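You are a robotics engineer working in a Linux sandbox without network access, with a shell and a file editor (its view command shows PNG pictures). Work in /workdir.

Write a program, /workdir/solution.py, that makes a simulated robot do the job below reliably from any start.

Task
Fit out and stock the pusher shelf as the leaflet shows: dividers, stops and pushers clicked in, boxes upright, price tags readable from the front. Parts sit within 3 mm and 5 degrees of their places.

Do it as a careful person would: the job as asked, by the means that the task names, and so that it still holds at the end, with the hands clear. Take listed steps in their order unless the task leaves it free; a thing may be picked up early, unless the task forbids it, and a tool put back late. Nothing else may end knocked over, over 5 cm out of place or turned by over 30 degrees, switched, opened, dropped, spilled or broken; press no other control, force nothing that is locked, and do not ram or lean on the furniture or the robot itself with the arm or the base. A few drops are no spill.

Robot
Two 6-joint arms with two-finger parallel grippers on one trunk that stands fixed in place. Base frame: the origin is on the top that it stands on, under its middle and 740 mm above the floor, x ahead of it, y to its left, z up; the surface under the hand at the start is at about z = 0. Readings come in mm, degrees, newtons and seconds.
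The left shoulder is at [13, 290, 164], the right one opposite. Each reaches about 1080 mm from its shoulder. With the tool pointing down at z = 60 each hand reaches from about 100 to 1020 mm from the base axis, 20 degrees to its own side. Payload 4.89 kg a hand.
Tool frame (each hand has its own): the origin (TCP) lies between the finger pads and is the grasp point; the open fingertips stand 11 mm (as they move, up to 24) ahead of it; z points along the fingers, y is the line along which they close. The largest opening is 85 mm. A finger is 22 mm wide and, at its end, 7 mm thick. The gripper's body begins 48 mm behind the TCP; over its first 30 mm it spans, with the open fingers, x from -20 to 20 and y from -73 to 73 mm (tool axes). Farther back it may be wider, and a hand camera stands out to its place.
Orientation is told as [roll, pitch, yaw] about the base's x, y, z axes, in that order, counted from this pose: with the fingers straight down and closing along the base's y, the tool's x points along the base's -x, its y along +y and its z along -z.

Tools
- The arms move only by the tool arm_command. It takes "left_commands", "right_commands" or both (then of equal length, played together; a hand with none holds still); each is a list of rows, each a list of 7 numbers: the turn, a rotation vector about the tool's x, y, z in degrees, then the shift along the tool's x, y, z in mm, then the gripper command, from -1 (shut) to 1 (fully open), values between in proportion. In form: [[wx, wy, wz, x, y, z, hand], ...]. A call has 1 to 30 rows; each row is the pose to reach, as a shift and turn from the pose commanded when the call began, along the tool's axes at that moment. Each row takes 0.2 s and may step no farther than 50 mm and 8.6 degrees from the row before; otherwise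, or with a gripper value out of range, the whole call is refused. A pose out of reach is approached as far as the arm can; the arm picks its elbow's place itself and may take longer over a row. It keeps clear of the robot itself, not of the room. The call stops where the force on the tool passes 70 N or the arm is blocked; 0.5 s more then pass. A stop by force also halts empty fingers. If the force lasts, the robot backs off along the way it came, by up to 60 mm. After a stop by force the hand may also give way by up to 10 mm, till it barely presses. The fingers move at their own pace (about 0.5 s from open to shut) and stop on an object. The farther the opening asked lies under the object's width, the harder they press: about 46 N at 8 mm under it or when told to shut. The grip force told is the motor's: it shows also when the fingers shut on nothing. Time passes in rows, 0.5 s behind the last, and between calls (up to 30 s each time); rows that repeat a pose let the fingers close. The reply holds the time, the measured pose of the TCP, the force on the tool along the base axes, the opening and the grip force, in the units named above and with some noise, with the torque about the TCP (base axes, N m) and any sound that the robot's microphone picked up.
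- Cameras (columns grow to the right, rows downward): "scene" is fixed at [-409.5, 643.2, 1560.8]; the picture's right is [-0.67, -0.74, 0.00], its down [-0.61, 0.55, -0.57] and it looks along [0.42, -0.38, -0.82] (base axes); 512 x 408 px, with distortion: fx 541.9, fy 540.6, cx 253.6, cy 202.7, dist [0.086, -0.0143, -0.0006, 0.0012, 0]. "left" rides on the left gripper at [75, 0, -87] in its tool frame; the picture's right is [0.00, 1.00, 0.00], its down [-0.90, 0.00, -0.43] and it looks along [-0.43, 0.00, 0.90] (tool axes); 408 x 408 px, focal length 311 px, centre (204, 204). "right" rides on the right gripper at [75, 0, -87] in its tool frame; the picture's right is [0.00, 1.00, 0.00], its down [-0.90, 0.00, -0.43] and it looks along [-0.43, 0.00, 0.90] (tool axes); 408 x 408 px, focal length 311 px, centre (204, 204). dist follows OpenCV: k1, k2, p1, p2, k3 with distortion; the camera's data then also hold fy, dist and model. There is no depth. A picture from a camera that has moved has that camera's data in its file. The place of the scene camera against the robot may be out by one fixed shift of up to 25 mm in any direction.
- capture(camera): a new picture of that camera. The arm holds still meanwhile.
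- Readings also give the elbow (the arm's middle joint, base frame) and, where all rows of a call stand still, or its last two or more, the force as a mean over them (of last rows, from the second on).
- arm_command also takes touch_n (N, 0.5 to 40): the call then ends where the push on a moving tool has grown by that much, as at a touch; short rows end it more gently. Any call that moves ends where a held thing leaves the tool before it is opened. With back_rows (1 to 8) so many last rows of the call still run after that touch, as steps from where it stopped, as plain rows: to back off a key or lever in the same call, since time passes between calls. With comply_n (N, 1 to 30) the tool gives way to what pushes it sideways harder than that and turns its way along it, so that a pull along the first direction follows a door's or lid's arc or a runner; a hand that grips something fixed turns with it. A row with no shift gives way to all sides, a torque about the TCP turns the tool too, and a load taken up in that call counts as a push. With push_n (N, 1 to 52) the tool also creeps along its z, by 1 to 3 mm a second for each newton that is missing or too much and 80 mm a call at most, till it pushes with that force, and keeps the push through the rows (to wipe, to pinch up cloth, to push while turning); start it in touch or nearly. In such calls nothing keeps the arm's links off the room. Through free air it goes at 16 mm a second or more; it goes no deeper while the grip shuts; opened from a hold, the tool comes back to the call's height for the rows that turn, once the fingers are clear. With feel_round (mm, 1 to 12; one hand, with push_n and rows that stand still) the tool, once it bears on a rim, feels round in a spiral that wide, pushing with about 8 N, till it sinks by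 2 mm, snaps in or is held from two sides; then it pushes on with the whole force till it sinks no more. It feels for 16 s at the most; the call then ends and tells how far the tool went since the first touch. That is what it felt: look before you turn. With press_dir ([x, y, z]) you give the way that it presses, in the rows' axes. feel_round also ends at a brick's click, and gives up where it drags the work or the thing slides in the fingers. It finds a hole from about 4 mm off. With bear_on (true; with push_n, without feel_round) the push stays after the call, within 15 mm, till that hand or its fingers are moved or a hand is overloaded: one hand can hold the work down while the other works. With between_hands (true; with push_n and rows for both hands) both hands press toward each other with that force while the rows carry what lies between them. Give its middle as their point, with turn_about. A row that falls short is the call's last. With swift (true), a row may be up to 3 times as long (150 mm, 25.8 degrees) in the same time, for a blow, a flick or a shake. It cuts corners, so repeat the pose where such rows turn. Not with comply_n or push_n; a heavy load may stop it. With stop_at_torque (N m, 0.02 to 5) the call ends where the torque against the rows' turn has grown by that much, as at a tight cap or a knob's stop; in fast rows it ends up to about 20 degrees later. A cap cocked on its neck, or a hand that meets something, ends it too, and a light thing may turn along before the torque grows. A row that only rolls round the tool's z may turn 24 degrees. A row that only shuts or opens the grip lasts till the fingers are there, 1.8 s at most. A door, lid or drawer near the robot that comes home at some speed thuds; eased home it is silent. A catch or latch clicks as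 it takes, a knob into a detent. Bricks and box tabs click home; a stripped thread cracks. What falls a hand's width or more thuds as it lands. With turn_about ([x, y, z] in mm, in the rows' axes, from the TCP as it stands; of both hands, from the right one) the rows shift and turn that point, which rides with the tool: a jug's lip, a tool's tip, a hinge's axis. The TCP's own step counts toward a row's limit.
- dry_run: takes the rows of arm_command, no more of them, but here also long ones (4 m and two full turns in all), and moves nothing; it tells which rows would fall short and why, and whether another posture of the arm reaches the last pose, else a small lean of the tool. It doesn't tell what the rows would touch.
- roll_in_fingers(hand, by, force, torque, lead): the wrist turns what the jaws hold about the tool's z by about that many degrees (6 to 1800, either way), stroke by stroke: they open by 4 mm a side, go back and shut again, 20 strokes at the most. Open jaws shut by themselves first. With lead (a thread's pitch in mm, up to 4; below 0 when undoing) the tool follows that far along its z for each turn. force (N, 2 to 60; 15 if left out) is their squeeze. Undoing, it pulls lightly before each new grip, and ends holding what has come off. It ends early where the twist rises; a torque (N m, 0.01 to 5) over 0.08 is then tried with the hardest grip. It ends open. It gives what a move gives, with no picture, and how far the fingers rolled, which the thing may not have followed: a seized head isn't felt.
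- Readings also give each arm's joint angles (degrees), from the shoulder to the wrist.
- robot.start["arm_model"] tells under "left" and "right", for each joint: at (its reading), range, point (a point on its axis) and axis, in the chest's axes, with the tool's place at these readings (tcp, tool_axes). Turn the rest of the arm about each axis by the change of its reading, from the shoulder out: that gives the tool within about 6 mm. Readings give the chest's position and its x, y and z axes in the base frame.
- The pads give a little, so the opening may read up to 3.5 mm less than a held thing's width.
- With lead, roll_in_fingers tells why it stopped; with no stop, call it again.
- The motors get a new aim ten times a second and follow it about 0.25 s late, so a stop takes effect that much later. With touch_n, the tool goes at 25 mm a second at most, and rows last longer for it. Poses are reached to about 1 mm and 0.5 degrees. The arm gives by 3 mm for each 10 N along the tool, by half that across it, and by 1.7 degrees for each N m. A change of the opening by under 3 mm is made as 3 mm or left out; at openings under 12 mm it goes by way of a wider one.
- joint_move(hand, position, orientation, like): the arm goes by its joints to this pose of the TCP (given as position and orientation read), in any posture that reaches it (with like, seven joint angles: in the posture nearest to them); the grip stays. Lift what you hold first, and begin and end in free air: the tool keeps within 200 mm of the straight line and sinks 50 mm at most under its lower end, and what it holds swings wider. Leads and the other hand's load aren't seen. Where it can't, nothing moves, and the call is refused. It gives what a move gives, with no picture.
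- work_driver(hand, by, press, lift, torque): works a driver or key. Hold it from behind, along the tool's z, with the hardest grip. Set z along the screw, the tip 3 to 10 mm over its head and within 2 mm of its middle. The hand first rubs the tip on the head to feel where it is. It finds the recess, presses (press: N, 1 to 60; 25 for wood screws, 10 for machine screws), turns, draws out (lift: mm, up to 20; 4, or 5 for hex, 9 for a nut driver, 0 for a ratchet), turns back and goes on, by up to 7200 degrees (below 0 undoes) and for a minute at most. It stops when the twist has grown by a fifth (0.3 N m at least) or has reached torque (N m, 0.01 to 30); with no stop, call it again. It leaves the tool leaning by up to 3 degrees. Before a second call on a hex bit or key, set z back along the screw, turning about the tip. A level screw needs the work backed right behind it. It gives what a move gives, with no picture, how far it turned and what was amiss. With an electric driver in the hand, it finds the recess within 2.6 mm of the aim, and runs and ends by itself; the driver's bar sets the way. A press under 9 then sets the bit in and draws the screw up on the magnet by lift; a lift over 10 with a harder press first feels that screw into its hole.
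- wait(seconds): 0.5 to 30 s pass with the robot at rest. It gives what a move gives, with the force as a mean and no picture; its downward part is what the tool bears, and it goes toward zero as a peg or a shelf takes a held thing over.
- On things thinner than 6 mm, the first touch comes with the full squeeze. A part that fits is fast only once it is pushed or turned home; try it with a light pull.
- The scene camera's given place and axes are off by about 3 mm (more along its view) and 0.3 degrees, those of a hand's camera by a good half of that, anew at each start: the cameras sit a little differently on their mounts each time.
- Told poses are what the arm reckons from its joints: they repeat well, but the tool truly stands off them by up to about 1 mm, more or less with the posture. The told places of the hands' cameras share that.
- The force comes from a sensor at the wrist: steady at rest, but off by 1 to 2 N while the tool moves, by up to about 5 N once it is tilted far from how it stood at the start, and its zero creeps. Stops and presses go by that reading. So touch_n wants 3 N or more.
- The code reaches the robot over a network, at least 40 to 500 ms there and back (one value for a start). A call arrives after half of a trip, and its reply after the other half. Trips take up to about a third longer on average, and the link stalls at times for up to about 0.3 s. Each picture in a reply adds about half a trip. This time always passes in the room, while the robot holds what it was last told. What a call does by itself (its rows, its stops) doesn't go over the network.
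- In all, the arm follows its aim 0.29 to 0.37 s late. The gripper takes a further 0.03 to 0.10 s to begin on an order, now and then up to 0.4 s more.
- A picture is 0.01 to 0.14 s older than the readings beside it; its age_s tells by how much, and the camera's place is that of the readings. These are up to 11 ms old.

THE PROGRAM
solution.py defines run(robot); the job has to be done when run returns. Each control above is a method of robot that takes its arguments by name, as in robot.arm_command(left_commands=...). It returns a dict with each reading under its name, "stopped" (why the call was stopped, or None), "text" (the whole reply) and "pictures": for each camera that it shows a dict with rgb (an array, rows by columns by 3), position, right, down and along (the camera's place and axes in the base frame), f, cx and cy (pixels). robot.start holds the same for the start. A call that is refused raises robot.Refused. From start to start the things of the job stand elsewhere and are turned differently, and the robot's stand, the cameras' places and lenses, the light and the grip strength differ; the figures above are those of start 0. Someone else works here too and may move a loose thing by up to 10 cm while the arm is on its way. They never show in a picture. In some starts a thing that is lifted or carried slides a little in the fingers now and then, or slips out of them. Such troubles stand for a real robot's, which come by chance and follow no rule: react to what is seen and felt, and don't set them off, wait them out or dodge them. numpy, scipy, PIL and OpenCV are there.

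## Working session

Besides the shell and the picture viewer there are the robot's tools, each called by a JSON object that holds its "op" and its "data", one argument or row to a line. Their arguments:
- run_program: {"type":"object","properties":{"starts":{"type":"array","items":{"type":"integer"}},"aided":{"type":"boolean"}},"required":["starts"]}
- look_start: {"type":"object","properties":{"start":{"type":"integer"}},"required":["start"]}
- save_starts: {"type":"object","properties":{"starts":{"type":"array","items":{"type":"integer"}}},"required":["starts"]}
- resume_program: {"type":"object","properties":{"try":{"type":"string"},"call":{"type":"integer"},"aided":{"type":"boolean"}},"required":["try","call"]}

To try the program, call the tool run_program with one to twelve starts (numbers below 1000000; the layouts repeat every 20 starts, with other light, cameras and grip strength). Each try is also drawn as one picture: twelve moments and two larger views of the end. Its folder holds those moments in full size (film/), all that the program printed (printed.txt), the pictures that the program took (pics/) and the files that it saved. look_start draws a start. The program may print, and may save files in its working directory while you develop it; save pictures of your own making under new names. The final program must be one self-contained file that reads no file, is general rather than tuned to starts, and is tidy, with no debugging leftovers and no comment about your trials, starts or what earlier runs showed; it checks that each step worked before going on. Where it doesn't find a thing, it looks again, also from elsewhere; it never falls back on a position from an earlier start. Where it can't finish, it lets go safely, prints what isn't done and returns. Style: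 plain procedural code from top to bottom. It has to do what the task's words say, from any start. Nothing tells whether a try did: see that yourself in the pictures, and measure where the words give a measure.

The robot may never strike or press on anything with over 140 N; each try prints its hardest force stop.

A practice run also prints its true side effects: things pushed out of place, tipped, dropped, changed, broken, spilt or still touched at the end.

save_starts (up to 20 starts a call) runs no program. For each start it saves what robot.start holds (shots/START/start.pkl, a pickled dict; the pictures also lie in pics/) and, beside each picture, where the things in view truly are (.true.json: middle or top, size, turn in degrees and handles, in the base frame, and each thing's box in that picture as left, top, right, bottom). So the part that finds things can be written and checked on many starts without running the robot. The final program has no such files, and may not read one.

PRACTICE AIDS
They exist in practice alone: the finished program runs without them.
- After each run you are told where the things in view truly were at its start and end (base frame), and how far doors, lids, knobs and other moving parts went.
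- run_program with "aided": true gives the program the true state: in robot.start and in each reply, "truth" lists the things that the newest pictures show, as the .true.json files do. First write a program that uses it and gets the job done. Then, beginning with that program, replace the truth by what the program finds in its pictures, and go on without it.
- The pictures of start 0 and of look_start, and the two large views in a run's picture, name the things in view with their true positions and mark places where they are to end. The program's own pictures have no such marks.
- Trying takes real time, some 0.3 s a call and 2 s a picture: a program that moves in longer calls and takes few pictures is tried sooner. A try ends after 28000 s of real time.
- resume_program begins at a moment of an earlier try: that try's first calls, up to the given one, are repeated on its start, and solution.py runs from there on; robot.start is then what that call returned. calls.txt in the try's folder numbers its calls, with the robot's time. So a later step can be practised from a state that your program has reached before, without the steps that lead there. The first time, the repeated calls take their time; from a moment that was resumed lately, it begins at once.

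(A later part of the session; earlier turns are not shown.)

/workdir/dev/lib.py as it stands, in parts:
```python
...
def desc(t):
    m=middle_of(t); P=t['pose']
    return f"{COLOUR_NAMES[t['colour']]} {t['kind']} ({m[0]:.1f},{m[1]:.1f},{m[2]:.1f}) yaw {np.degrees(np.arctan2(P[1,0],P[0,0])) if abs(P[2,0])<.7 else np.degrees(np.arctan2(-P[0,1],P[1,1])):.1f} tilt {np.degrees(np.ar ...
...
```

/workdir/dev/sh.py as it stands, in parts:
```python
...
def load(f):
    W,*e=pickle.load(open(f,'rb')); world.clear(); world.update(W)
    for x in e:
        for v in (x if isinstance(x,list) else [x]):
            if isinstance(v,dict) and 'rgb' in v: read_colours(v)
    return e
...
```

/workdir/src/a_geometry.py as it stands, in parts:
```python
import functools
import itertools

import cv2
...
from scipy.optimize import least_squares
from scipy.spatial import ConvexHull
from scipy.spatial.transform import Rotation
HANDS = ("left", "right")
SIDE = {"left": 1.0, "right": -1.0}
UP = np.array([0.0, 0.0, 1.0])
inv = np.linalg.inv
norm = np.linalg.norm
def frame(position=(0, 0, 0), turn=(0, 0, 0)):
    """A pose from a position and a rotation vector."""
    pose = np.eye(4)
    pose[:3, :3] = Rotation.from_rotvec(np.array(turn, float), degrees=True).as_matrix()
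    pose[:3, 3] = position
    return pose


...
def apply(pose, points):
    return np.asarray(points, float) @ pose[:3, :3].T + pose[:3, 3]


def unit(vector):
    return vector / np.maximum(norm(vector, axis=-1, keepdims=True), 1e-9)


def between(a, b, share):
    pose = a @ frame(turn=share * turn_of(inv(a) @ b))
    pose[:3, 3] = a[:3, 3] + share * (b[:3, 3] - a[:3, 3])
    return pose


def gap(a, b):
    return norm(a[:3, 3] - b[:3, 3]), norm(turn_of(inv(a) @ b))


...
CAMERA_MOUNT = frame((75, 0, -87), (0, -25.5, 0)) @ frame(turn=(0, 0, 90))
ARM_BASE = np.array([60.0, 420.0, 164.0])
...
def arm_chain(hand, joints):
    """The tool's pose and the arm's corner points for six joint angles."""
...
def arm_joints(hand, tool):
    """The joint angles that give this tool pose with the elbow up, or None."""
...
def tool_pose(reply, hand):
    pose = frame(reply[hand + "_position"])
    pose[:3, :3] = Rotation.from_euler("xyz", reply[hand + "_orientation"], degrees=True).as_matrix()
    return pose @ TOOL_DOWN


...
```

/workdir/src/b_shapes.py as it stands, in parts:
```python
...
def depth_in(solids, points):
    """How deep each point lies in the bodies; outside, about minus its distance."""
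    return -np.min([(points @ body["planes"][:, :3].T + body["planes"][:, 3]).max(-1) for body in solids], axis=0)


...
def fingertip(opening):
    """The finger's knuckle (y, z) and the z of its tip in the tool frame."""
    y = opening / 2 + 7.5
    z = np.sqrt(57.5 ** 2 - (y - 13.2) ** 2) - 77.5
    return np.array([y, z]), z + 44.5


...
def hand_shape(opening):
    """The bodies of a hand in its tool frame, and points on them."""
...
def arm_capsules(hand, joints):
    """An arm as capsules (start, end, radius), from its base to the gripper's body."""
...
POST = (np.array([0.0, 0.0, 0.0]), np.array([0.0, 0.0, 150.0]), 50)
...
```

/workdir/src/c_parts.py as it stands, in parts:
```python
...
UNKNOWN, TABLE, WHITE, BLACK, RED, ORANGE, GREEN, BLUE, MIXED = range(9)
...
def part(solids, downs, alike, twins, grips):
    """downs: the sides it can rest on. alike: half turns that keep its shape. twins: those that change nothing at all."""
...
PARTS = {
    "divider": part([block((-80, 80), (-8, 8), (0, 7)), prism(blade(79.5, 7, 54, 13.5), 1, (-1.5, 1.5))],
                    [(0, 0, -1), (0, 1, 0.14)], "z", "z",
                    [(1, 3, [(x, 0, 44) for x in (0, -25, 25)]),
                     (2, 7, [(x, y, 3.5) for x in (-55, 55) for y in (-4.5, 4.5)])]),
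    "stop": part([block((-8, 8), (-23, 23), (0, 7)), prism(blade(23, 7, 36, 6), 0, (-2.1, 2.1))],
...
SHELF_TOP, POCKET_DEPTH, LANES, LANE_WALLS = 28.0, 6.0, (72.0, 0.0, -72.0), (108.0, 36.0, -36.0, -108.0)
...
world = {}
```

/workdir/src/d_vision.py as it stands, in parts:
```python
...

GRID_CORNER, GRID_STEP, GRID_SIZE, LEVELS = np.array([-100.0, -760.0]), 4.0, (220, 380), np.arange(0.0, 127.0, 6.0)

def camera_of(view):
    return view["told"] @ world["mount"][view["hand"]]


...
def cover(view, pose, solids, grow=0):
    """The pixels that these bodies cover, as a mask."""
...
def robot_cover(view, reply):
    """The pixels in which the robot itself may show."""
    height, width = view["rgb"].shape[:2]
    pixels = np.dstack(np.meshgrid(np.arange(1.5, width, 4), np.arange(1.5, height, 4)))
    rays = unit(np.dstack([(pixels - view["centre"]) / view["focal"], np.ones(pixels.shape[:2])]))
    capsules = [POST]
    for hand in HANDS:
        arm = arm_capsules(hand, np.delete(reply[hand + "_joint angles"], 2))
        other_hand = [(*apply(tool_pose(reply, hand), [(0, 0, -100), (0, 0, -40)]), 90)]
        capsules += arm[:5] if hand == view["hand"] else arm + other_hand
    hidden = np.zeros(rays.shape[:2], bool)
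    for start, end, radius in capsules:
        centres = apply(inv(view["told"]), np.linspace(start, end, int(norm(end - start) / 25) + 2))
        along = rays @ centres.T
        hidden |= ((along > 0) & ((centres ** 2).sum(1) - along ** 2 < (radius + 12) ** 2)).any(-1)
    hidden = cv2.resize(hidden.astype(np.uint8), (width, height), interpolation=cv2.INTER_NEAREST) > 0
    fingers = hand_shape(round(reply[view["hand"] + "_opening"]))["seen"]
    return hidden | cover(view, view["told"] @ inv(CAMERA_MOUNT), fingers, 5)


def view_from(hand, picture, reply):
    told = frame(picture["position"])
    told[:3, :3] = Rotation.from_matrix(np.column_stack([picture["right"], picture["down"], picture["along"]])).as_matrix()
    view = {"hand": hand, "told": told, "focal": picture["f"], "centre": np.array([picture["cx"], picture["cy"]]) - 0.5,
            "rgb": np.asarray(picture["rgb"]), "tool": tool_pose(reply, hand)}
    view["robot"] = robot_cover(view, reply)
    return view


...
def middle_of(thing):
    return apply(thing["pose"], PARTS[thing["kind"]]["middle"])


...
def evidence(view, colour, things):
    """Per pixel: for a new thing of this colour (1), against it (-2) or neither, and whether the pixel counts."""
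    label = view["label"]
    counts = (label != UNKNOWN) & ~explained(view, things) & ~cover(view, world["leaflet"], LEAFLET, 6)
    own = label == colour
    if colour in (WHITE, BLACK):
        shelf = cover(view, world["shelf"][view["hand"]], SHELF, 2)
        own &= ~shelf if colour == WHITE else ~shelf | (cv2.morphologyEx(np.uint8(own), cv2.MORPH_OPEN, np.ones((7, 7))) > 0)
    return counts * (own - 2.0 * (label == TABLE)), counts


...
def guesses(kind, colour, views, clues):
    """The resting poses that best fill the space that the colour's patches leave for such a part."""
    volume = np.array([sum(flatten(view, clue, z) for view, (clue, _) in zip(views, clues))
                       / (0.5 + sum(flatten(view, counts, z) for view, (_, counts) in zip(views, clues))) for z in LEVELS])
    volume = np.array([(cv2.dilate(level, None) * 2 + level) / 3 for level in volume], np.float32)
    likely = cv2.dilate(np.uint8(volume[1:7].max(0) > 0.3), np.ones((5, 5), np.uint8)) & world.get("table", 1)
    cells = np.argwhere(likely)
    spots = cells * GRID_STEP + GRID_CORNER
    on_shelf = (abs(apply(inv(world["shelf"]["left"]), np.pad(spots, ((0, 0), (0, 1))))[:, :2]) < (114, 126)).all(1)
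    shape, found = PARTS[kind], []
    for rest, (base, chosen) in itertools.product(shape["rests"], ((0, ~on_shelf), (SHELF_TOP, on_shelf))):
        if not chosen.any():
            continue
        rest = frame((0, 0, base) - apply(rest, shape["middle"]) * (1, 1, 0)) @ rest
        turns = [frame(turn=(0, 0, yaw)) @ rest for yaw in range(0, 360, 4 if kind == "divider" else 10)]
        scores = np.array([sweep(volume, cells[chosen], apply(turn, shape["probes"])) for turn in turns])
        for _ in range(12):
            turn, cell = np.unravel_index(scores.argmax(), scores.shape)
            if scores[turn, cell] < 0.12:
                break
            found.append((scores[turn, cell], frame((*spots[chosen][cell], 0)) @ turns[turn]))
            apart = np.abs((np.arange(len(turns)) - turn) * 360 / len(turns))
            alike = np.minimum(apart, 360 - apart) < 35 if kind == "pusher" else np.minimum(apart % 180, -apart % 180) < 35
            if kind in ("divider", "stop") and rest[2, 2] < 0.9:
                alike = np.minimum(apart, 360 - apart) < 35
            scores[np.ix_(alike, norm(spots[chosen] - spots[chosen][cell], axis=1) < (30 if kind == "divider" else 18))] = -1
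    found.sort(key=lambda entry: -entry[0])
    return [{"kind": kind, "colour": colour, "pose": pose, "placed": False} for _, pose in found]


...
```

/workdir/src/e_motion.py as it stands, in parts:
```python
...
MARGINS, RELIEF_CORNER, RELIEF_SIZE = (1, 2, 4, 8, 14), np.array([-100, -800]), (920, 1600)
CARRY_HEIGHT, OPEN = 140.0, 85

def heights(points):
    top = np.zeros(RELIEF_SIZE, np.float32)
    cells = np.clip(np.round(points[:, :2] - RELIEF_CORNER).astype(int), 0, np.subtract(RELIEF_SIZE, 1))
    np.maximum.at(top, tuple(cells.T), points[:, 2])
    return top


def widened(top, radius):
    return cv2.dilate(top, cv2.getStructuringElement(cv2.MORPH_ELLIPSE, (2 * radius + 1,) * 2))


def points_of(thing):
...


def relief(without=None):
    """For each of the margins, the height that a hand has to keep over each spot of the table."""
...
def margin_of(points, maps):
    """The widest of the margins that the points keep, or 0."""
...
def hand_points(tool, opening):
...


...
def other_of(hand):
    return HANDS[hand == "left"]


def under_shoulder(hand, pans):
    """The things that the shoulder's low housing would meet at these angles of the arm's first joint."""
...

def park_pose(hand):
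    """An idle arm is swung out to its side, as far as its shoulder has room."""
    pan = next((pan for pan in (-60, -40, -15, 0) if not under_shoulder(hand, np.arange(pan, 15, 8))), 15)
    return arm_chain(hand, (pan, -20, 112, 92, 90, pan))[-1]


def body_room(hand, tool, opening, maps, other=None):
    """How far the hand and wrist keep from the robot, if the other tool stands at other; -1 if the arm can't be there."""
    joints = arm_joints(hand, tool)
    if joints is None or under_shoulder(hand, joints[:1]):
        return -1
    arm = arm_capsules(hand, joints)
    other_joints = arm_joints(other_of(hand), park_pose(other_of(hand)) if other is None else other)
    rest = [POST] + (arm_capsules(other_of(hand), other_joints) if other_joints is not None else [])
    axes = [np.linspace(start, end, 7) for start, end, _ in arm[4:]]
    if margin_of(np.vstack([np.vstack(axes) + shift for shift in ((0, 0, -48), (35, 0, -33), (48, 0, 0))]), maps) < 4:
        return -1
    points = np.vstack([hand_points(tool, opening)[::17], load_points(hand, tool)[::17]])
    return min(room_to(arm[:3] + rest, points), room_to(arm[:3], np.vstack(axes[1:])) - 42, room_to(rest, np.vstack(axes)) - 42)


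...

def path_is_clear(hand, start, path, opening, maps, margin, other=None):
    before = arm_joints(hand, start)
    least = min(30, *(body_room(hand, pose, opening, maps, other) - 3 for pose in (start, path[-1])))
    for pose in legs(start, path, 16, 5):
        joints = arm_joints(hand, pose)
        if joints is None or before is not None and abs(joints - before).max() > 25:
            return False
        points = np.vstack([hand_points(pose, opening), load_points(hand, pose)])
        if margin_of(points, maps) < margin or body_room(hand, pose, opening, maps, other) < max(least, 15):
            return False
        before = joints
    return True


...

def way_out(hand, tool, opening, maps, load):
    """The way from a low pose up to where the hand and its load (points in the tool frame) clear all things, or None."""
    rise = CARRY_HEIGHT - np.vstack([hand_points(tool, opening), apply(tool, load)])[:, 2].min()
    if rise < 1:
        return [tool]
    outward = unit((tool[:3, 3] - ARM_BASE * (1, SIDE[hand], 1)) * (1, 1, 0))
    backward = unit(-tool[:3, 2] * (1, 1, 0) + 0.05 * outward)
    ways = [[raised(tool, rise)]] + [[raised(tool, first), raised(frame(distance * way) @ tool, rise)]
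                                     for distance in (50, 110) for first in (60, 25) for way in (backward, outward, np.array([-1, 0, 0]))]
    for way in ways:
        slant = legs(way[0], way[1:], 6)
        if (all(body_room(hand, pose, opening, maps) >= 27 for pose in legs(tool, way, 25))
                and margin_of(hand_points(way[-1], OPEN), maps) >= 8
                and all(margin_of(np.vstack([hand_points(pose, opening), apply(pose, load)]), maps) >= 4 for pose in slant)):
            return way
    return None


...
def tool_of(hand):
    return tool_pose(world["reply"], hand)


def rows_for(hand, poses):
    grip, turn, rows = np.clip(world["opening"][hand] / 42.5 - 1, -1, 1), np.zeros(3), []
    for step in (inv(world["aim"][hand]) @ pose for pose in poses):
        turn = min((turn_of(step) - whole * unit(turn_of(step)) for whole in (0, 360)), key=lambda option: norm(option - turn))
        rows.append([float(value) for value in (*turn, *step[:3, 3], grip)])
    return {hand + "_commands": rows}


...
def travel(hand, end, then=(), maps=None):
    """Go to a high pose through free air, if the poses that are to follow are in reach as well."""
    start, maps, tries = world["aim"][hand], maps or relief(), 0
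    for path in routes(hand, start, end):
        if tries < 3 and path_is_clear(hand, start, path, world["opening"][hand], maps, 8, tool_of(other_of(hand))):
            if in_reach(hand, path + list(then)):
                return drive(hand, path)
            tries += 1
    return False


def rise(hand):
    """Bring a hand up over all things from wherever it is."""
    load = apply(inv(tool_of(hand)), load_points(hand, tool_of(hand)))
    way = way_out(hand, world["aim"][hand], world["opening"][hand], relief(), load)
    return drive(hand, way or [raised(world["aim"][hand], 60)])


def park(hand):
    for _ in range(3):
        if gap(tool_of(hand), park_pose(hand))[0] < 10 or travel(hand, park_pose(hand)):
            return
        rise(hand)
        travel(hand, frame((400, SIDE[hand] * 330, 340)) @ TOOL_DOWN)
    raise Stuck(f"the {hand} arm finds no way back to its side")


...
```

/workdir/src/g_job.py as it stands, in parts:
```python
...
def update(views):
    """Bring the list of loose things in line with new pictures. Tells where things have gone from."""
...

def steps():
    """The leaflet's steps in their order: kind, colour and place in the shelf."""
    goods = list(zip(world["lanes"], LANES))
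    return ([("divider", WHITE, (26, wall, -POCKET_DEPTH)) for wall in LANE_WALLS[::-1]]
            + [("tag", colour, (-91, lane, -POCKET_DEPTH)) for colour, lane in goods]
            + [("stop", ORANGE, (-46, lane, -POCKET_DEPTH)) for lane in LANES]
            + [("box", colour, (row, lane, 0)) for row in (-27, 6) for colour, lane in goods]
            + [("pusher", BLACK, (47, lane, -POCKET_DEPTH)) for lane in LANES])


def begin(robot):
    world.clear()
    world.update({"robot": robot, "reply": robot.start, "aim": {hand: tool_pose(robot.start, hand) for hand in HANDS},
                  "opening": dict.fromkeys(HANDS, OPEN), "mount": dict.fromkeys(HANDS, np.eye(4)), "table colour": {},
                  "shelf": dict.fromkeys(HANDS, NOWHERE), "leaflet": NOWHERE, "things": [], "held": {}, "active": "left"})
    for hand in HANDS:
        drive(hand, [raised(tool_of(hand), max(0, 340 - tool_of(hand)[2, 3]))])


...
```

```bash
cd /workdir && cp -r src /tmp/src_v1 && python3 - <<'E'
import re
def sub(f,a,b,n=1):
    s=open(f).read(); assert a in s,(f,a); open(f,'w').write(s.replace(a,b) if n==0 else s.replace(a,b,n))
A,B,C,D,E,F,G=['src/'+x for x in 'a_geometry.py b_shapes.py c_parts.py d_vision.py e_motion.py f_plan.py g_job.py'.split()]
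sub(A,"import functools\nimport itertools","import functools\nimport heapq\nimport itertools")
sub(A,"import ConvexHull","import ConvexHull, cKDTree")
# common frame
sub(D,'''    return view["told"] @ world["mount"][view["hand"]]
''','''    return world["offset"][view["hand"]] @ view["told"] @ world["mount"][view["hand"]]


def tool_in(view):
    return world["offset"][view["hand"]] @ view["told"] @ inv(CAMERA_MOUNT)
''')
sub(D,'cover(view, view["told"] @ inv(CAMERA_MOUNT), fingers, 5)','cover(view, tool_in(view), fingers, 5)')
sub(D,'''"rgb": np.asarray(picture["rgb"]), "tool": tool_pose(reply, hand)}''','''"rgb": np.asarray(picture["rgb"])}''')
sub(D,'world["shelf"][view["hand"]]','world["shelf"]')
sub(D,'world["shelf"]["left"]','world["shelf"]')
sub(D,'np.array([-100.0, -760.0]), 4.0, (220, 380)','np.array([-40.0, -760.0]), 4.0, (205, 380)')
sub(E,'world["shelf"]["left"]','world["shelf"]')
sub(E,'return tool_pose(world["reply"], hand)','return world["offset"][hand] @ tool_pose(world["reply"], hand)')
s=open(E).read()
a=s.index('def park_pose'); b=s.index('    axes = [np.linspace')
s=s[:a]+'''def park_pose(hand):
    """An idle arm stands up high over its base."""
    pan = world["park"][hand]
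    return arm_chain(hand, (pan, -25, 55, 30, 90, pan))[-1]


def idle_arm(hand, tool=None):
    """The capsules of the robot's post and of this arm, parked or with its tool at this pose."""
    joints = arm_joints(hand, park_pose(hand) if tool is None else tool)
    return [POST] + (arm_capsules(hand, joints) if joints is not None else [])


def body_room(hand, tool, opening, maps, rest):
    """How far the hand and wrist keep from their own arm and the rest of the robot; -1 if the arm can't be there."""
    joints = arm_joints(hand, tool)
    if joints is None or under_shoulder(hand, joints[:1]):
        return -1
    arm = arm_capsules(hand, joints)
'''+s[b:]
s=s.replace('def path_is_clear(hand, start, path, opening, maps, margin, other=None):','def path_is_clear(hand, start, path, opening, maps, rest):')
s=s.replace('body_room(hand, pose, opening, maps, other)','body_room(hand, pose, opening, maps, rest)').replace('margin_of(points, maps) < margin or','margin_of(points, maps) < 8 or')
s=s.replace('def way_out(hand, tool, opening, maps, load):','def way_out(hand, tool, opening, maps, load, rest):').replace('body_room(hand, pose, opening, maps) >= 27','body_room(hand, pose, opening, maps, rest) >= 27')
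s=s.replace('maps, 8, tool_of(other_of(hand))):','maps, rest_of(hand)):')
s=s.replace('def rows_for','''def rest_of(hand):
    return idle_arm(other_of(hand), tool_of(other_of(hand)))


def rows_for''')
s=s.replace('relief(), load)\n    return drive','relief(), load, rest_of(hand))\n    return drive')
s=s.replace('''def park(hand):
''','''def park(hand):
    world["park"][hand] = next((pan for pan in (-20, 0) if not under_shoulder(hand, np.arange(pan, 15, 8))), 15)
''')
open(E,'w').write(s)
E
cat > src/f_plan.py <<'E'


# ---------------------------------------------------------------- choosing a grasp

def tilt_of(tool):
    return np.degrees(np.arccos(np.clip(-tool[2, 2], -1, 1)))


def release_opening(grasp):
    return grasp["width"] + (4 if grasp["kind"] == "box" else 10)


def load_of(grasp):
    return apply(inv(grasp["grip"]), PARTS[grasp["kind"]]["probes"])


def on_shelf(pose):
    x, y, z = apply(inv(world["shelf"]), pose[:3, 3])
    return abs(x) < 114 and abs(y) < 126 and z < 50


@functools.cache
def grasps_of(kind):
    """Every way to hold a part. grip is the tool's pose in the part's frame."""
    shape, grasps = PARTS[kind], []
    for axis, width, anchors in shape["grips"]:
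        closing, tip = np.eye(3)[axis], fingertip(width)[1]
        centre = anchors[0][axis]
        face = shape["points"][abs(shape["points"][:, axis] - centre - width / 2) < 0.2]
        hand = hand_shape(round(width + 2.5))["points"]
        hand = hand[hand[:, 2] > -85]
        for anchor, angle, depth in itertools.product(anchors, np.arange(0, 360, 7.5), (1, 2.5, 4.5, 7, 10, 15, 20)):
            along = frame(turn=angle * closing)[:3, (axis + 1) % 3]
            grip = frame(anchor + along * (depth - tip))
            grip[:3, :3] = np.column_stack([np.cross(closing, along), closing, along])
            x, _, z = apply(inv(grip), face).T
            area = 2.25 * np.sum((abs(x) < 11) & (z < tip) & (z > tip - 36))
            if area < 25 or depth_in(shape["solids"], apply(grip, hand)).max() > -0.7:
                continue
            cost = 20 / np.sqrt(area) + norm((anchor - shape["middle"])[:2]) / 30
            grasps += [{"kind": kind, "grip": grip @ frame(turn=(0, 0, roll)), "width": width, "cost": cost} for roll in (0, 180)]
    return grasps


def pick_cost(plan):
    """The cost of taking the thing so, or None where there is no room. Notes the opening to come with."""
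    hand, tool, width, maps = plan["hand"], plan["tool"], plan["grasp"]["width"], plan["maps"]
    shut = margin_of(hand_points(tool, width), maps)
    options = []
    for spare in (12, 7) if shut and arm_joints(hand, tool) is not None else ():
        points = hand_points(tool, width + spare)
        margin = min(shut, margin_of(points, maps))
        if margin and margin_of(points, plan["own"]):
            options.append((4 / margin + 6 / spare - 0.78, width + spare))
    cost, plan["opening"] = min(options, default=(None, None))
    room = body_room(hand, tool, plan["opening"], maps, plan["rest"]) if options else -1
    return cost + max(0, 45 - room) / 8 if room >= 27 else None


def lean_cost(grasp, goal):
    tilt = tilt_of(goal @ grasp["grip"])
    most, scale = (40, 30) if on_shelf(goal) else (66, 50)
    return (tilt / scale) ** 2 if tilt <= most else np.inf


def best_goal(hand, grasp, goals, maps, rest):
    """The cheapest of the (cost, pose) goals at which the hand has room to set the part down and let go."""
    best = (np.inf, None)
    for cost, goal in goals:
        tool = goal @ grasp["grip"]
        cost += lean_cost(grasp, goal)
        if cost >= best[0]:
            continue
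        margin = min(margin_of(hand_points(tool, opening), maps) for opening in (grasp["width"], release_opening(grasp)))
        cost += 4 / margin - 0.28 if margin else np.inf
        room = body_room(hand, tool, release_opening(grasp), maps, rest) if cost < best[0] else -1
        if room >= 35 and cost + max(0, 60 - room) / 10 < best[0]:
            best = (cost + max(0, 60 - room) / 10, goal)
    return best


def goal_cost(plan):
    hand, grasp, maps, rest = plan["hand"], plan["grasp"], plan["maps"], plan["rest"]
    cost, plan["goal"] = best_goal(hand, grasp, plan["goals"], maps, rest)
    if cost < np.inf and way_out(hand, plan["goal"] @ grasp["grip"], release_opening(grasp), maps, load_of(grasp), rest):
        return cost - plan["least"]
    return None


def way_cost(plan):
    plan["way"] = way_out(plan["hand"], plan["tool"], plan["opening"], plan["maps"], load_of(plan["grasp"]), plan["rest"])
    return plan["way"] and len(plan["way"]) - 1


def plans_for(things, to, goals_of):
    """Ways to take one of the things to the shelf, the table or the other hand, the cheapest first."""
    queue, order = [], itertools.count()
    stages = (pick_cost, handover_cost if to == "hand" else goal_cost, way_cost)
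    for thing in things:
        maps, own = relief(thing), [widened(heights(points_of(thing)), 1)]
        for hand in HANDS:
            goals, rest = goals_of(thing, hand), idle_arm(other_of(hand))
            attitudes = {goal[2, :3].round(2).tobytes(): (cost, goal) for cost, goal in goals[::-1]} if to != "hand" else {}
            for grasp in grasps_of(thing["kind"]):
                tool = thing["pose"] @ grasp["grip"]
                if tilt_of(tool) > 66:
                    continue
                least = min((cost + lean_cost(grasp, goal) for cost, goal in attitudes.values()), default=0)
                failures = sum(hand == tried and max(np.divide(gap(tool, pose), (15, 20))) < 1 for tried, pose in world["failed"])
                cost = grasp["cost"] + (tilt_of(tool) / 35) ** 2 + 2.5 * (SIDE[hand] * tool[1, 3] < 0) + least + 2 * failures
                if goals and cost < np.inf:
                    queue.append((cost, next(order), 0, {"thing": thing, "hand": hand, "grasp": grasp, "tool": tool, "to": to, "own": own,
                                                         "goals": goals, "least": least, "maps": maps, "rest": rest}))
    heapq.heapify(queue)
    while queue:
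        cost, number, stage, plan = heapq.heappop(queue)
        if stage == len(stages):
            yield {**plan, "cost": cost}
        elif (more := stages[stage](plan)) is not None:
            heapq.heappush(queue, (cost + more, number, stage + 1, plan))


def shelf_goals(kind, place):
    return [(0, world["shelf"] @ frame(place) @ twin) for twin in PARTS[kind]["twins"]]


def free_spots(maps, near, avoid=None):
    """The four best (cost, spot) on the table: free all round, away from the arms' bases and near the given point."""
    free = cv2.distanceTransform(np.uint8(maps[0] < 2), cv2.DIST_L2, 3)
    spots = np.array(list(itertools.product(range(120, 520, 10), range(-520, 530, 10))))
    from_base = norm(spots[:, None] - ARM_BASE[:2] * [(1, 1), (1, -1)], axis=2)
    costs = (150 / np.clip(free[tuple((spots - RELIEF_CORNER).T)], 1, 110) + np.maximum(0, 300 - from_base.min(1)) / 25
             + norm(spots - near, axis=1) / 300 + np.maximum(0, 170 - norm(spots, axis=1)) / 15)
    if avoid is not None:
        costs += np.maximum(0, 180 - norm(spots - avoid[:2], axis=1)) / 10
    best = []
    for _ in range(4):
        best.append((costs.min(), spots[costs.argmin()]))
        costs[norm(spots - best[-1][1], axis=1) < 70] = np.inf
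    return best


def table_goals(thing, hand, upright, avoid=None):
    """Poses on the freest spots of the table: upright ones only, or all ways of lying, the upright ones first."""
    shape, maps, goals = PARTS[thing["kind"]], relief(thing), []
    rests = {(rest @ turn)[2, :3].round(2).tobytes(): rest @ turn for rest in shape["rests"] for turn in shape["alike"]}
    for (cost, spot), rest, yaw in itertools.product(free_spots(maps, (330, SIDE[hand] * 300), avoid), rests.values(), range(0, 360, 30)):
        if rest[2, 2] > 0.9 or not upright:
            goal = frame((*spot, 0), (0, 0, yaw)) @ frame(-apply(rest, shape["middle"]) * (1, 1, 0)) @ rest
            if margin_of(apply(goal, shape["points"][::5]) + 1.6 * UP, maps) >= 14:
                goals.append((cost + 6 * (1 - rest[2, 2]) + abs(np.sin(np.radians(yaw / 2))) * (thing["kind"] == "pusher"), goal))
    return sorted(goals, key=lambda goal: goal[0])


# ---------------------------------------------------------------- passing a part from hand to hand

def second_grasps(hand, kind, place):
    """The best (cost, grasp) with which this hand could set such a part into its place."""
    maps, rest, goals, found = relief(), idle_arm(other_of(hand)), shelf_goals(kind, place), []
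    for cost, _, grasp in sorted((grasp["cost"] + lean_cost(grasp, goals[0][1]), number, grasp) for number, grasp in enumerate(grasps_of(kind))):
        if cost < np.inf and len(found) < 40 and (more := best_goal(hand, grasp, goals, maps, rest)[0]) < np.inf:
            found.append((grasp["cost"] + more, grasp))
    return sorted(found, key=lambda entry: entry[0])


def swept_points(grasp):
    """Points in the part's frame that a hand passes as it comes to this grasp or leaves it."""
    return np.vstack([hand_points(grasp["grip"] @ frame((0, 0, -back)), grasp["width"] + spare)[::2]
                      for back, spare in ((0, 0), (0, 14), (15, 14), (35, 14))])


def meeting_pose(giver, first, second, maps):
    """A pose over a free spot in which both arms can hold the part with these grasps, or None."""
    taker, ways = other_of(giver), (first["grip"][:3, 2], second["grip"][:3, 2])
    level = Rotation.align_vectors([-UP, (0, -SIDE[giver], 0)], unit(np.array([ways[0] + ways[1], ways[0] - ways[1]])))[0]
    level = frame(turn=level.as_rotvec(degrees=True)) @ frame(-PARTS[first["kind"]]["middle"])
    for (_, spot), height, yaw in itertools.product(free_spots(maps, (330, 0)), (180, 250), (0, 30, -30, 60, -60)):
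        pose = frame((*spot, height), (0, 0, yaw)) @ level
        if all(margin_of(hand_points(tool, OPEN), maps) >= 14 and body_room(hand, tool, OPEN, maps, idle_arm(other_of(hand), pose @ other["grip"])) >= 35
               for hand, own, other in ((giver, first, second), (taker, second, first))
               for tool in (pose @ own["grip"], pose @ own["grip"] @ frame((0, 0, -STANDOFF)))):
            return pose
    return None


def handover_cost(plan):
    """The cost of passing the part on from this grasp, or None. Notes the other hand's grasp and where the hands meet."""
    first, options = plan["grasp"], []
    tree = cKDTree(swept_points(first))
    for cost, second in plan["goals"]:
        if first["grip"][:3, 2] @ second["grip"][:3, 2] < 0.5:
            room = tree.query(swept_points(second), distance_upper_bound=10)[0].min()
            options += [(cost + 20 / min(room, 10) - 2, second)] * int(room > 4)
    for cost, second in sorted(options, key=lambda option: option[0])[:6]:
        plan["second"], plan["goal"] = second, meeting_pose(plan["hand"], first, second, plan["maps"])
        if plan["goal"] is not None:
            return cost
    return None


def loose_things():
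    return [thing for thing in world["things"] if not thing["placed"]]


def choices(loose, place):
    """Lists of plans that bring one of the loose parts nearer to its place, from the most direct to the last resort."""
    kind = loose[0]["kind"]
    upright = [thing for thing in loose if thing["pose"][2, 2] > 0.9]
    fresh = [thing for thing in loose if not thing.get("set down")]
    lying = [thing for thing in loose if thing["pose"][2, 2] <= 0.9]
    yield plans_for(upright, "shelf", lambda thing, hand: shelf_goals(kind, place))
    yield plans_for([thing for thing in upright if not thing.get("set down")] + lying, "table", lambda thing, hand: table_goals(thing, hand, True))
    yield plans_for(lying, "hand", lambda thing, hand: second_grasps(other_of(hand), kind, place))
    yield plans_for(fresh, "table", lambda thing, hand: table_goals(thing, hand, False))
    pairs = [(norm((middle_of(other) - middle_of(thing))[:2]), middle_of(thing), other) for thing in loose for other in loose_things() if other is not thing]
    for distance, spot, other in sorted(pairs, key=lambda pair: pair[0]):
        if distance < 160:
            yield plans_for([other], "table", lambda thing, hand: table_goals(thing, hand, False, spot))
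    yield plans_for(loose, "table", lambda thing, hand: table_goals(thing, hand, False, middle_of(thing)))
E
sed -i 's/^CARRY_HEIGHT, OPEN = 140.0, 85/CARRY_HEIGHT, STANDOFF, OPEN = 140.0, 70.0, 85/' src/e_motion.py
python3 - <<'E'
def sub(f,a,b,n=1):
    s=open(f).read(); assert a in s,(f,a); open(f,'w').write(s.replace(a,b) if n==0 else s.replace(a,b,n))
G='/workdir/src/g_job.py'
s=open(G).read()
a=s.index('def steps():'); b=s.index('def begin(robot)')
s=s[:a]+'''def steps():
    """The leaflet's steps in their order: kind, colour and place in the shelf."""
    goods = list(zip(world["lanes"], LANES))
    return ([("divider", WHITE, (26, wall, -POCKET_DEPTH)) for wall in LANE_WALLS[::-1]]
            + [("tag", colour, (-91, lane, -POCKET_DEPTH)) for colour, lane in goods]
            + [("stop", ORANGE, (-46, lane, -POCKET_DEPTH)) for lane in LANES]
            + [("box", goods[lane][0], (row, LANES[lane], 0)) for row in (-27, 6) for lane in (1, 0, 2)]
            + [("pusher", BLACK, (47, lane, -POCKET_DEPTH)) for lane in LANES])


'''+s[b:]
open(G,'w').write(s)
E
cat > dev/t14.py <<'E'
exec(open('/workdir/dev/lib.py').read())
def pd(p):
    g=p['grasp']; r=f"{p['to']} {p['hand'][0]} w{g['width']} o{p['opening']} tilt {tilt_of(p['tool']):.0f}->{tilt_of(p['goal']@g['grip']):.0f} tip{apply(g['grip'],(0,0,fingertip(g['width'])[1])).round().astype(int)} way{len(p['way'])} c{p['cost']:.1f}"
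    if p['to']=='hand': g=p['second']; r+=f" | w{g['width']} tip{apply(g['grip'],(0,0,fingertip(g['width'])[1])).round().astype(int)} at {p['goal'][:3,3].round()}"
    return r
def loadL(s):
    W,V=pickle.load(open(f'data/L{s}.pkl','rb')); world.clear(); world.update(W); world['held']={}
    sh=world['shelf']; c=between(sh['left'],sh['right'],.5); c[2,3]=28
    world['shelf']=c; world['offset']={h:c@inv(sh[h]) for h in HANDS}; world['failed']=[]
    world['park']={h:next((pan for pan in (-20, 0) if not under_shoulder(h, np.arange(pan, 15, 8))), 15) for h in HANDS}
    world['table']=world['table'][15:].copy()
    return V
if sys.argv[0].endswith('t14.py'):
  for s in map(int,sys.argv[1:]):
    loadL(s); T0=time.time(); print('layout',s,world['park'] if set(world['park'].values())!={-20} else '')
    for kind,colour,pl in steps():
        for n in range(5):
            t0=time.time()
            c=[t for t in world['things'] if (t['kind'],t['colour'],t['placed'])==(kind,colour,False)]
            p=next((p for g in choices(c,pl) for p in g),None)
            t=p['thing'] if p else c[0]
            if not p or p['to']!='shelf' or p['cost']>5: print('  ',desc(t).split(' n')[0].ljust(54),pd(p) if p else 'NONE',round(time.time()-t0),flush=True)
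            if p and p['to']=='table': t['pose']=p['goal']; t['set down']=True
            else: break
        t['pose']=world['shelf']@frame(pl); t['placed']=True
    print('   time',round(time.time()-T0))
E
export OMP_NUM_THREADS=1 OPENBLAS_NUM_THREADS=1; (timeout 550 python3 dev/t14.py 1 5 7 8 > /tmp/a.txt 2>&1 &  timeout 550 python3 dev/t14.py 0 2 3 4 9 > /tmp/b.txt 2>&1; wait); cat /tmp/a.txt /tmp/b.txt
```

```text
layout 1 
   red tag (209.4,-407.7,8.0) yaw -126.4 tilt 0           shelf l w30 o42 tilt 8->8 tip[ 0  0 10] way1 c5.2 1
   black pusher (121.8,294.3,18.0) yaw -111.9 tilt 90     NONE 2
   time 22
layout 5 
   blue box (285.9,-430.7,45.0) yaw 113.6 tilt 0          table r w30 o42 tilt 0->0 tip[ 0  0 56] way1 c2.8 3
   red tag (178.8,-385.0,8.0) yaw -101.7 tilt 0           table r w30 o42 tilt 38->38 tip[ 0 -1 10] way2 c6.7 1
   orange stop (283.9,453.7,5.6) yaw 0.6 tilt 101         hand r w46 o53 tilt 4->52 tip[ 4  0 11] way2 c6.8 | w4.2 tip[ 0  0 10] at [380. 246. 169.] 6
   black pusher (316.5,383.3,33.0) yaw -2.4 tilt 0        table l w3.5 o15.5 tilt 0->0 tip[-16   0  35] way1 c2.7 8
   orange stop (220.2,448.5,5.6) yaw 97.7 tilt 101        NONE 8
   red box (325.9,-285.8,45.0) yaw -1.9 tilt 0            shelf r w56 o68 tilt 8->8 tip[ 0  0 79] way1 c5.3 2
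   black pusher (223.6,355.7,18.0) yaw -75.1 tilt 90      NONE 3
   time 40
layout 7 
   white divider (330.8,138.8,5.2) yaw 96.1 tilt 98       hand l w7 o19 tilt 8->45 tip[-55  -4   4] way1 c4.7 | w3 tip[ 0  0 24] at [270. 169. 161.] 1
   red tag (182.0,-495.1,8.0) yaw -9.9 tilt 0             table r w52 o64 tilt 30->30 tip[-2  0  7] way1 c5.4 1
   green tag (237.7,-430.9,8.0) yaw -4.7 tilt 0           shelf l w52 o64 tilt 0->0 tip[0 0 8] way1 c6.3 0
   orange stop (496.9,284.2,5.6) yaw -118.7 tilt 101      hand l w46 o58 tilt 4->52 tip[ 4  0 11] way1 c2.7 | w4.2 tip[ 0  0 10] at [270. 164. 169.] 18
   black pusher (134.2,265.8,33.0) yaw 1.5 tilt 0         table l w3.5 o15.5 tilt 15->15 tip[-16   4  41] way1 c3.4 2
   black pusher (306.0,278.9,33.0) yaw -11.8 tilt 0       table l w18 o30 tilt 8->8 tip[ 1  0 15] way1 c2.9 2
   orange stop (200.8,309.9,5.6) yaw -83.6 tilt 101       NONE 2
   time 39
layout 8 
   white divider (140.8,145.8,5.2) yaw 121.4 tilt 98      hand l w7 o19 tilt 8->45 tip[-55  -4   4] way1 c4.7 | w3 tip[ 0  0 24] at [290. 169. 161.] 1
   red tag (160.4,-349.3,8.0) yaw -23.1 tilt 0            table r w30 o42 tilt 38->38 tip[ 0 -1 10] way1 c6.1 1
   red box (306.7,-396.1,45.0) yaw -47.8 tilt 0           table r w30 o42 tilt 0->0 tip[ 0  0 58] way1 c3.2 3
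   green tag (186.9,-429.9,8.0) yaw 15.9 tilt 0           table r w52 o64 tilt 38->37 tip[-3  0  7] way1 c5.7 1
   black pusher (229.8,286.3,33.0) yaw -0.3 tilt 0        table l w18 o30 tilt 15->15 tip[ 0  0 15] way1 c3.2 2
   orange stop (158.5,276.4,5.6) yaw 142.4 tilt 101       hand l w46 o58 tilt 19->60 tip[ 1  0 16] way1 c3.2 | w4.2 tip[ 0  0 10] at [290. 166. 171.] 1
   time 20
layout 0 
   orange stop (163.6,337.1,18.0) yaw -117.2 tilt 0       shelf l w4.2 o16.2 tilt 23->23 tip[ 0 -4 16] way2 c6.2 1
   red box (280.9,-315.3,45.0) yaw -9.3 tilt 0            shelf r w56 o68 tilt 8->8 tip[ 0  0 79] way1 c6.8 2
   black pusher (232.9,345.2,18.0) yaw 119.3 tilt 90      table l w18 o30 tilt 30->60 tip[-4  0 21] way1 c4.8 0
   time 20
layout 2 {'left': -20, 'right': 0}
   orange stop (152.4,510.9,18.0) yaw -88.8 tilt 0        table l w4.2 o11.2 tilt 30->30 tip[ 0 -1 24] way1 c5.0 1
   time 14
layout 3 
   orange stop (540.7,272.5,5.6) yaw 110.5 tilt 101       hand l w46 o58 tilt 4->52 tip[ 4  0 11] way1 c2.7 | w4.2 tip[ 0  0 10] at [290. 214. 169.] 18
   black pusher (180.1,335.0,33.0) yaw -12.4 tilt 0       shelf l w18 o30 tilt 23->22 tip[ 2  0 21] way1 c6.8 1
   time 31
layout 4 
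   orange stop (165.9,476.9,18.0) yaw 80.7 tilt 0         table l w4.2 o11.2 tilt 45->45 tip[ 0  1 24] way1 c6.5 1
   black pusher (195.2,419.8,33.0) yaw 9.1 tilt 0         shelf r w18 o30 tilt 15->15 tip[ 2  0 21] way1 c5.3 1
   time 14
layout 9 
   green tag (129.7,-265.6,8.0) yaw -58.9 tilt 0          table r w30 o42 tilt 30->30 tip[ 0 -2  7] way1 c4.3 1
   orange stop (225.4,539.0,5.6) yaw 121.9 tilt 101       hand r w46 o58 tilt 26->64 tip[ 1  0 11] way1 c6.0 | w4.2 tip[ 0  0 10] at [ 134. -128.  242.] 1
   black pusher (204.0,360.6,33.0) yaw -87.1 tilt 0       table l w3.5 o15.5 tilt 23->23 tip[-16  -6  41] way1 c3.5 2
   time 17
```

```bash
cd /workdir && cat > dev/t15.py <<'E'
import sys
_a=sys.argv[1:]; sys.argv=['x']
exec(open('/workdir/dev/t14.py').read())
import collections
for spec in _a:
    s,x,y=map(int,spec.split(','))
    loadL(s)
    t=min(world['things'],key=lambda t:norm(middle_of(t)[:2]-(x,y)))
    keep=[o for o in world['things'] if o is t or (o['kind']=='pusher' and t['kind']!='pusher')]
    world['things']=keep
    print(s,desc(t),[desc(o)[:32] for o in keep if o is not t])
    maps,own=relief(t),[widened(heights(points_of(t)),1)]
    for hand in HANDS:
        rest=idle_arm(other_of(hand)); C=collections.Counter(); best=[]
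        for g in grasps_of(t['kind']):
            tool=t['pose']@g['grip']
            if tilt_of(tool)>66: continue
            if not margin_of(hand_points(tool,g['width']),maps): C['table']+=1; continue
            j=arm_joints(hand,tool)
            if j is None: C['ik']+=1; continue
            p={'hand':hand,'tool':tool,'grasp':g,'maps':maps,'own':own,'rest':rest}
            c=pick_cost(p)
            if p['opening'] is None: C['open']+=1; continue
            r=body_room(hand,tool,p['opening'],maps,rest); best.append((round(r),g['width'],round(tilt_of(tool))))
            if c is None: C['room']+=1; continue
            C['way' if way_cost(p) is None else 'ok']+=1
        print('  ',hand,dict(C),sorted(set(best))[::-1][:6])
E
export OMP_NUM_THREADS=1 OPENBLAS_NUM_THREADS=1; (timeout 550 python3 dev/t14.py 6 10 11 12 13 14 15 16 17 18 19 > /tmp/b.txt 2>&1 & python3 dev/t15.py 1,122,294 5,220,448 5,223,355 7,200,310; wait); cat /tmp/b.txt
```

```text
1 black pusher (121.8,294.3,18.0) yaw -111.9 tilt 90 n260 s0.92 []
   left {'table': 424, 'ik': 92} []
   right {'table': 424, 'ik': 59, 'open': 23, 'room': 10} [(-39, 18, 38), (-40, 18, 38), (-41, 18, 38), (-45, 18, 30), (-46, 18, 30), (-47, 18, 30)]
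5 orange stop (220.2,448.5,5.6) yaw 97.7 tilt 101 n212 s0.92 ['black pusher (223.6,355.7,18.0) ', 'black pusher (316.5,383.3,33.0) ', 'black pusher (479.8,390.9,33.0) ']
   left {'table': 458, 'ik': 46} []
   right {'table': 458, 'room': 24, 'way': 10, 'ik': 12} [(28, 46, 4), (27, 46, 4), (18, 46, 4), (17, 46, 4), (16, 46, 4), (9, 46, 26)]
5 black pusher (223.6,355.7,18.0) yaw -75.1 tilt 90 n398 s0.96 []
   left {'table': 424, 'ik': 92} []
   right {'table': 424, 'ik': 44, 'way': 3, 'open': 45} [(34, 18, 30), (29, 18, 23), (27, 18, 23)]
7 orange stop (200.8,309.9,5.6) yaw -83.6 tilt 101 n240 s0.82 ['black pusher (134.2,265.8,33.0) ', 'black pusher (306.0,278.9,33.0) ', 'black pusher (501.3,205.3,33.0) ']
   left {'table': 458, 'ik': 42, 'room': 4} [(24, 46, 19), (21, 46, 19)]
   right {'table': 458, 'room': 46} [(10, 46, 26), (0, 46, 19), (-1, 46, 19), (-1, 46, 11), (-2, 46, 19), (-5, 46, 4)]
layout 6 
   red tag (159.3,-341.7,8.0) yaw -81.3 tilt 0            table r w30 o42 tilt 38->38 tip[ 0 -1 10] way2 c9.0 2
   black pusher (177.1,391.1,33.0) yaw -45.1 tilt 0       table l w18 o30 tilt 30->30 tip[ 2  0 21] way1 c4.4 2
   time 23
layout 10 
   red tag (182.6,-461.9,8.0) yaw -4.3 tilt 0             table r w52 o64 tilt 30->30 tip[-2  0  7] way1 c4.7 1
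   orange stop (321.1,461.6,5.6) yaw 64.9 tilt 101        hand l w46 o58 tilt 4->49 tip[ 4  0 11] way1 c2.8 | w4.2 tip[ 0  0 20] at [290. 214. 168.] 15
   black pusher (123.0,312.4,33.0) yaw 32.4 tilt 0        table l w3.5 o15.5 tilt 30->30 tip[-16   4  49] way1 c4.0 2
   time 30
layout 11 
   red tag (227.6,-384.1,8.0) yaw 13.1 tilt 0             shelf l w52 o64 tilt 8->7 tip[ 0  0 10] way1 c5.1 0
   green tag (145.1,-263.4,8.0) yaw 86.3 tilt 0           shelf r w52 o64 tilt 15->15 tip[ 0  0 10] way1 c5.5 1
   orange stop (182.2,515.9,18.0) yaw -110.9 tilt 0       table l w46 o58 tilt 23->23 tip[2 0 6] way1 c4.2 1
   black pusher (225.3,435.2,18.0) yaw 152.4 tilt 90      table l w18 o30 tilt 30->60 tip[-4  0 21] way1 c4.9 0
   time 15
layout 12 
   red tag (150.2,-339.7,8.0) yaw 20.0 tilt 0             table r w52 o64 tilt 38->38 tip[-2  0  9] way2 c6.5 1
   green tag (132.3,-258.9,8.0) yaw 16.9 tilt 0           table r w30 o42 tilt 22->23 tip[ 0  0 10] way1 c4.4 1
   red box (386.9,-352.8,45.0) yaw -35.1 tilt 0           shelf r w56 o68 tilt 8->8 tip[ 0  0 79] way1 c5.1 3
   black pusher (133.1,271.2,33.0) yaw -23.7 tilt 0       table l w3.5 o15.5 tilt 22->22 tip[-16   4  46] way1 c3.5 2
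   time 19
layout 13 
   orange stop (318.2,540.6,5.6) yaw -105.7 tilt 101      hand l w46 o58 tilt 4->52 tip[ 4  0 11] way1 c2.7 | w4.2 tip[ 0  0 10] at [ 510. -196.  169.] 7
   black pusher (416.7,438.0,18.0) yaw -177.3 tilt 90     table l w18 o30 tilt 30->60 tip[-4  0 21] way1 c5.1 1
   black pusher (234.5,428.3,18.0) yaw -81.4 tilt 90      NONE 3
   time 22
layout 14 
   red tag (211.9,-433.5,8.0) yaw -31.9 tilt 0            table r w52 o64 tilt 22->22 tip[-1  0  9] way1 c4.7 1
   green tag (186.3,-279.1,8.0) yaw 96.2 tilt 0           table r w52 o64 tilt 23->22 tip[ 0  0 10] way1 c4.7 1
   orange stop (161.9,351.0,18.0) yaw 79.7 tilt 0         table l w4.2 o16.2 tilt 30->30 tip[ 0  0 24] way2 c5.6 2
   black pusher (119.1,235.5,33.0) yaw 39.0 tilt 0        table l w3.5 o15.5 tilt 8->8 tip[-16   2  40] way1 c3.1 2
   black pusher (392.6,346.3,18.0) yaw -170.8 tilt 90     table l w18 o30 tilt 38->52 tip[-4  0 20] way1 c5.2 0
   time 19
layout 15 
   white divider (389.9,223.1,5.2) yaw -109.2 tilt 98     hand l w7 o19 tilt 8->45 tip[-55  -4   4] way1 c4.7 | w3 tip[ 0  0 24] at [290. 219. 161.] 1
   red tag (184.9,-424.7,8.0) yaw 175.7 tilt 0            table r w52 o64 tilt 38->38 tip[ 1  0 10] way1 c5.7 1
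   green tag (138.4,-307.1,8.0) yaw -6.1 tilt 0           table r w30 o42 tilt 30->30 tip[ 0 -2  7] way1 c4.9 1
   orange stop (388.5,413.1,5.6) yaw -90.7 tilt 101       hand l w46 o58 tilt 4->52 tip[ 4  0 11] way1 c2.7 | w4.2 tip[ 0  0 10] at [297. 212. 169.] 17
   black pusher (139.2,306.3,33.0) yaw -6.7 tilt 0        table l w3.5 o15.5 tilt 30->30 tip[-16   5  46] way1 c4.2 2
   black pusher (360.8,351.6,18.0) yaw -164.9 tilt 90     table l w18 o30 tilt 37->52 tip[-4  0 20] way1 c5.2 0
   time 34
layout 16 
   orange stop (138.1,509.0,18.0) yaw -94.9 tilt 0        table l w4.2 o16.2 tilt 38->38 tip[ 0 -1 24] way1 c5.4 1
   black pusher (304.4,429.6,33.0) yaw 1.6 tilt 0         table l w3.5 o15.5 tilt 8->8 tip[-16  -2  40] way1 c2.9 7
   orange stop (233.9,464.4,5.6) yaw 34.0 tilt 101        table l w46 o58 tilt 19->19 tip[ 1  0 10] way1 c11.9 7
   orange stop (340.0,520.0,5.6) yaw -0.0 tilt 101        hand l w46 o58 tilt 4->49 tip[ 4  0 11] way1 c2.8 | w4.2 tip[ 0  0 20] at [ 132. -113.  168.] 16
   black pusher (208.7,378.4,18.0) yaw 82.8 tilt 90       table l w18 o30 tilt 60->30 tip[-4  0 18] way1 c6.1 0
   time 44
layout 17 
   red tag (205.8,-438.9,8.0) yaw -30.7 tilt 0            table l w30 o42 tilt 30->30 tip[ 0  0 10] way2 c10.5 1
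   green tag (183.3,-319.8,8.0) yaw -94.7 tilt 0          table r w52 o64 tilt 30->30 tip[ 0  0 10] way1 c4.9 1
   black pusher (221.8,342.8,33.0) yaw 15.9 tilt 0        shelf r w18 o30 tilt 15->15 tip[ 2  0 21] way1 c5.5 1
   time 16
layout 18 
   green tag (213.7,-343.5,8.0) yaw -36.6 tilt 0          shelf r w30 o42 tilt 15->15 tip[ 0  0 10] way1 c8.5 0
   orange stop (441.9,344.4,5.6) yaw -11.7 tilt 101       hand l w46 o58 tilt 4->52 tip[ 4  0 11] way1 c2.7 | w4.2 tip[ 0  0 10] at [287. 202. 169.] 18
   orange stop (236.9,468.6,5.6) yaw 136.0 tilt 101       hand l w46 o58 tilt 26->64 tip[ 1  0 11] way1 c4.2 | w4.2 tip[ 0  0 10] at [288. 204. 172.] 1
   black pusher (175.5,316.2,18.0) yaw 106.7 tilt 90      table l w18 o30 tilt 30->60 tip[-4  0 21] way1 c4.8 0
   time 30
layout 19 
   white divider (334.3,213.5,5.2) yaw -76.7 tilt 98      hand l w7 o19 tilt 8->45 tip[-55  -4   4] way1 c4.7 | w3 tip[ 0  0 24] at [400. 219. 161.] 2
   white divider (240.3,200.0,5.2) yaw -83.9 tilt 98      hand l w7 o19 tilt 8->45 tip[-55  -4   4] way1 c5.1 | w3 tip[ 0  0 24] at [290. 219. 161.] 1
   green tag (116.4,-294.3,8.0) yaw 3.1 tilt 0            table r w30 o42 tilt 30->30 tip[ 0 -2  7] way1 c4.9 1
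   orange stop (202.6,377.5,18.0) yaw 92.8 tilt 0         shelf r w4.2 o16.2 tilt 15->15 tip[ 0  2 18] way1 c6.1 1
   green box (411.0,-259.3,45.0) yaw -172.0 tilt 0        shelf r w56 o68 tilt 8->8 tip[ 0  0 79] way1 c5.1 2
   black pusher (92.2,298.7,33.0) yaw -8.8 tilt 0         table l w3.5 o15.5 tilt 30->30 tip[-16   0  54] way1 c4.3 2
   time 17
```

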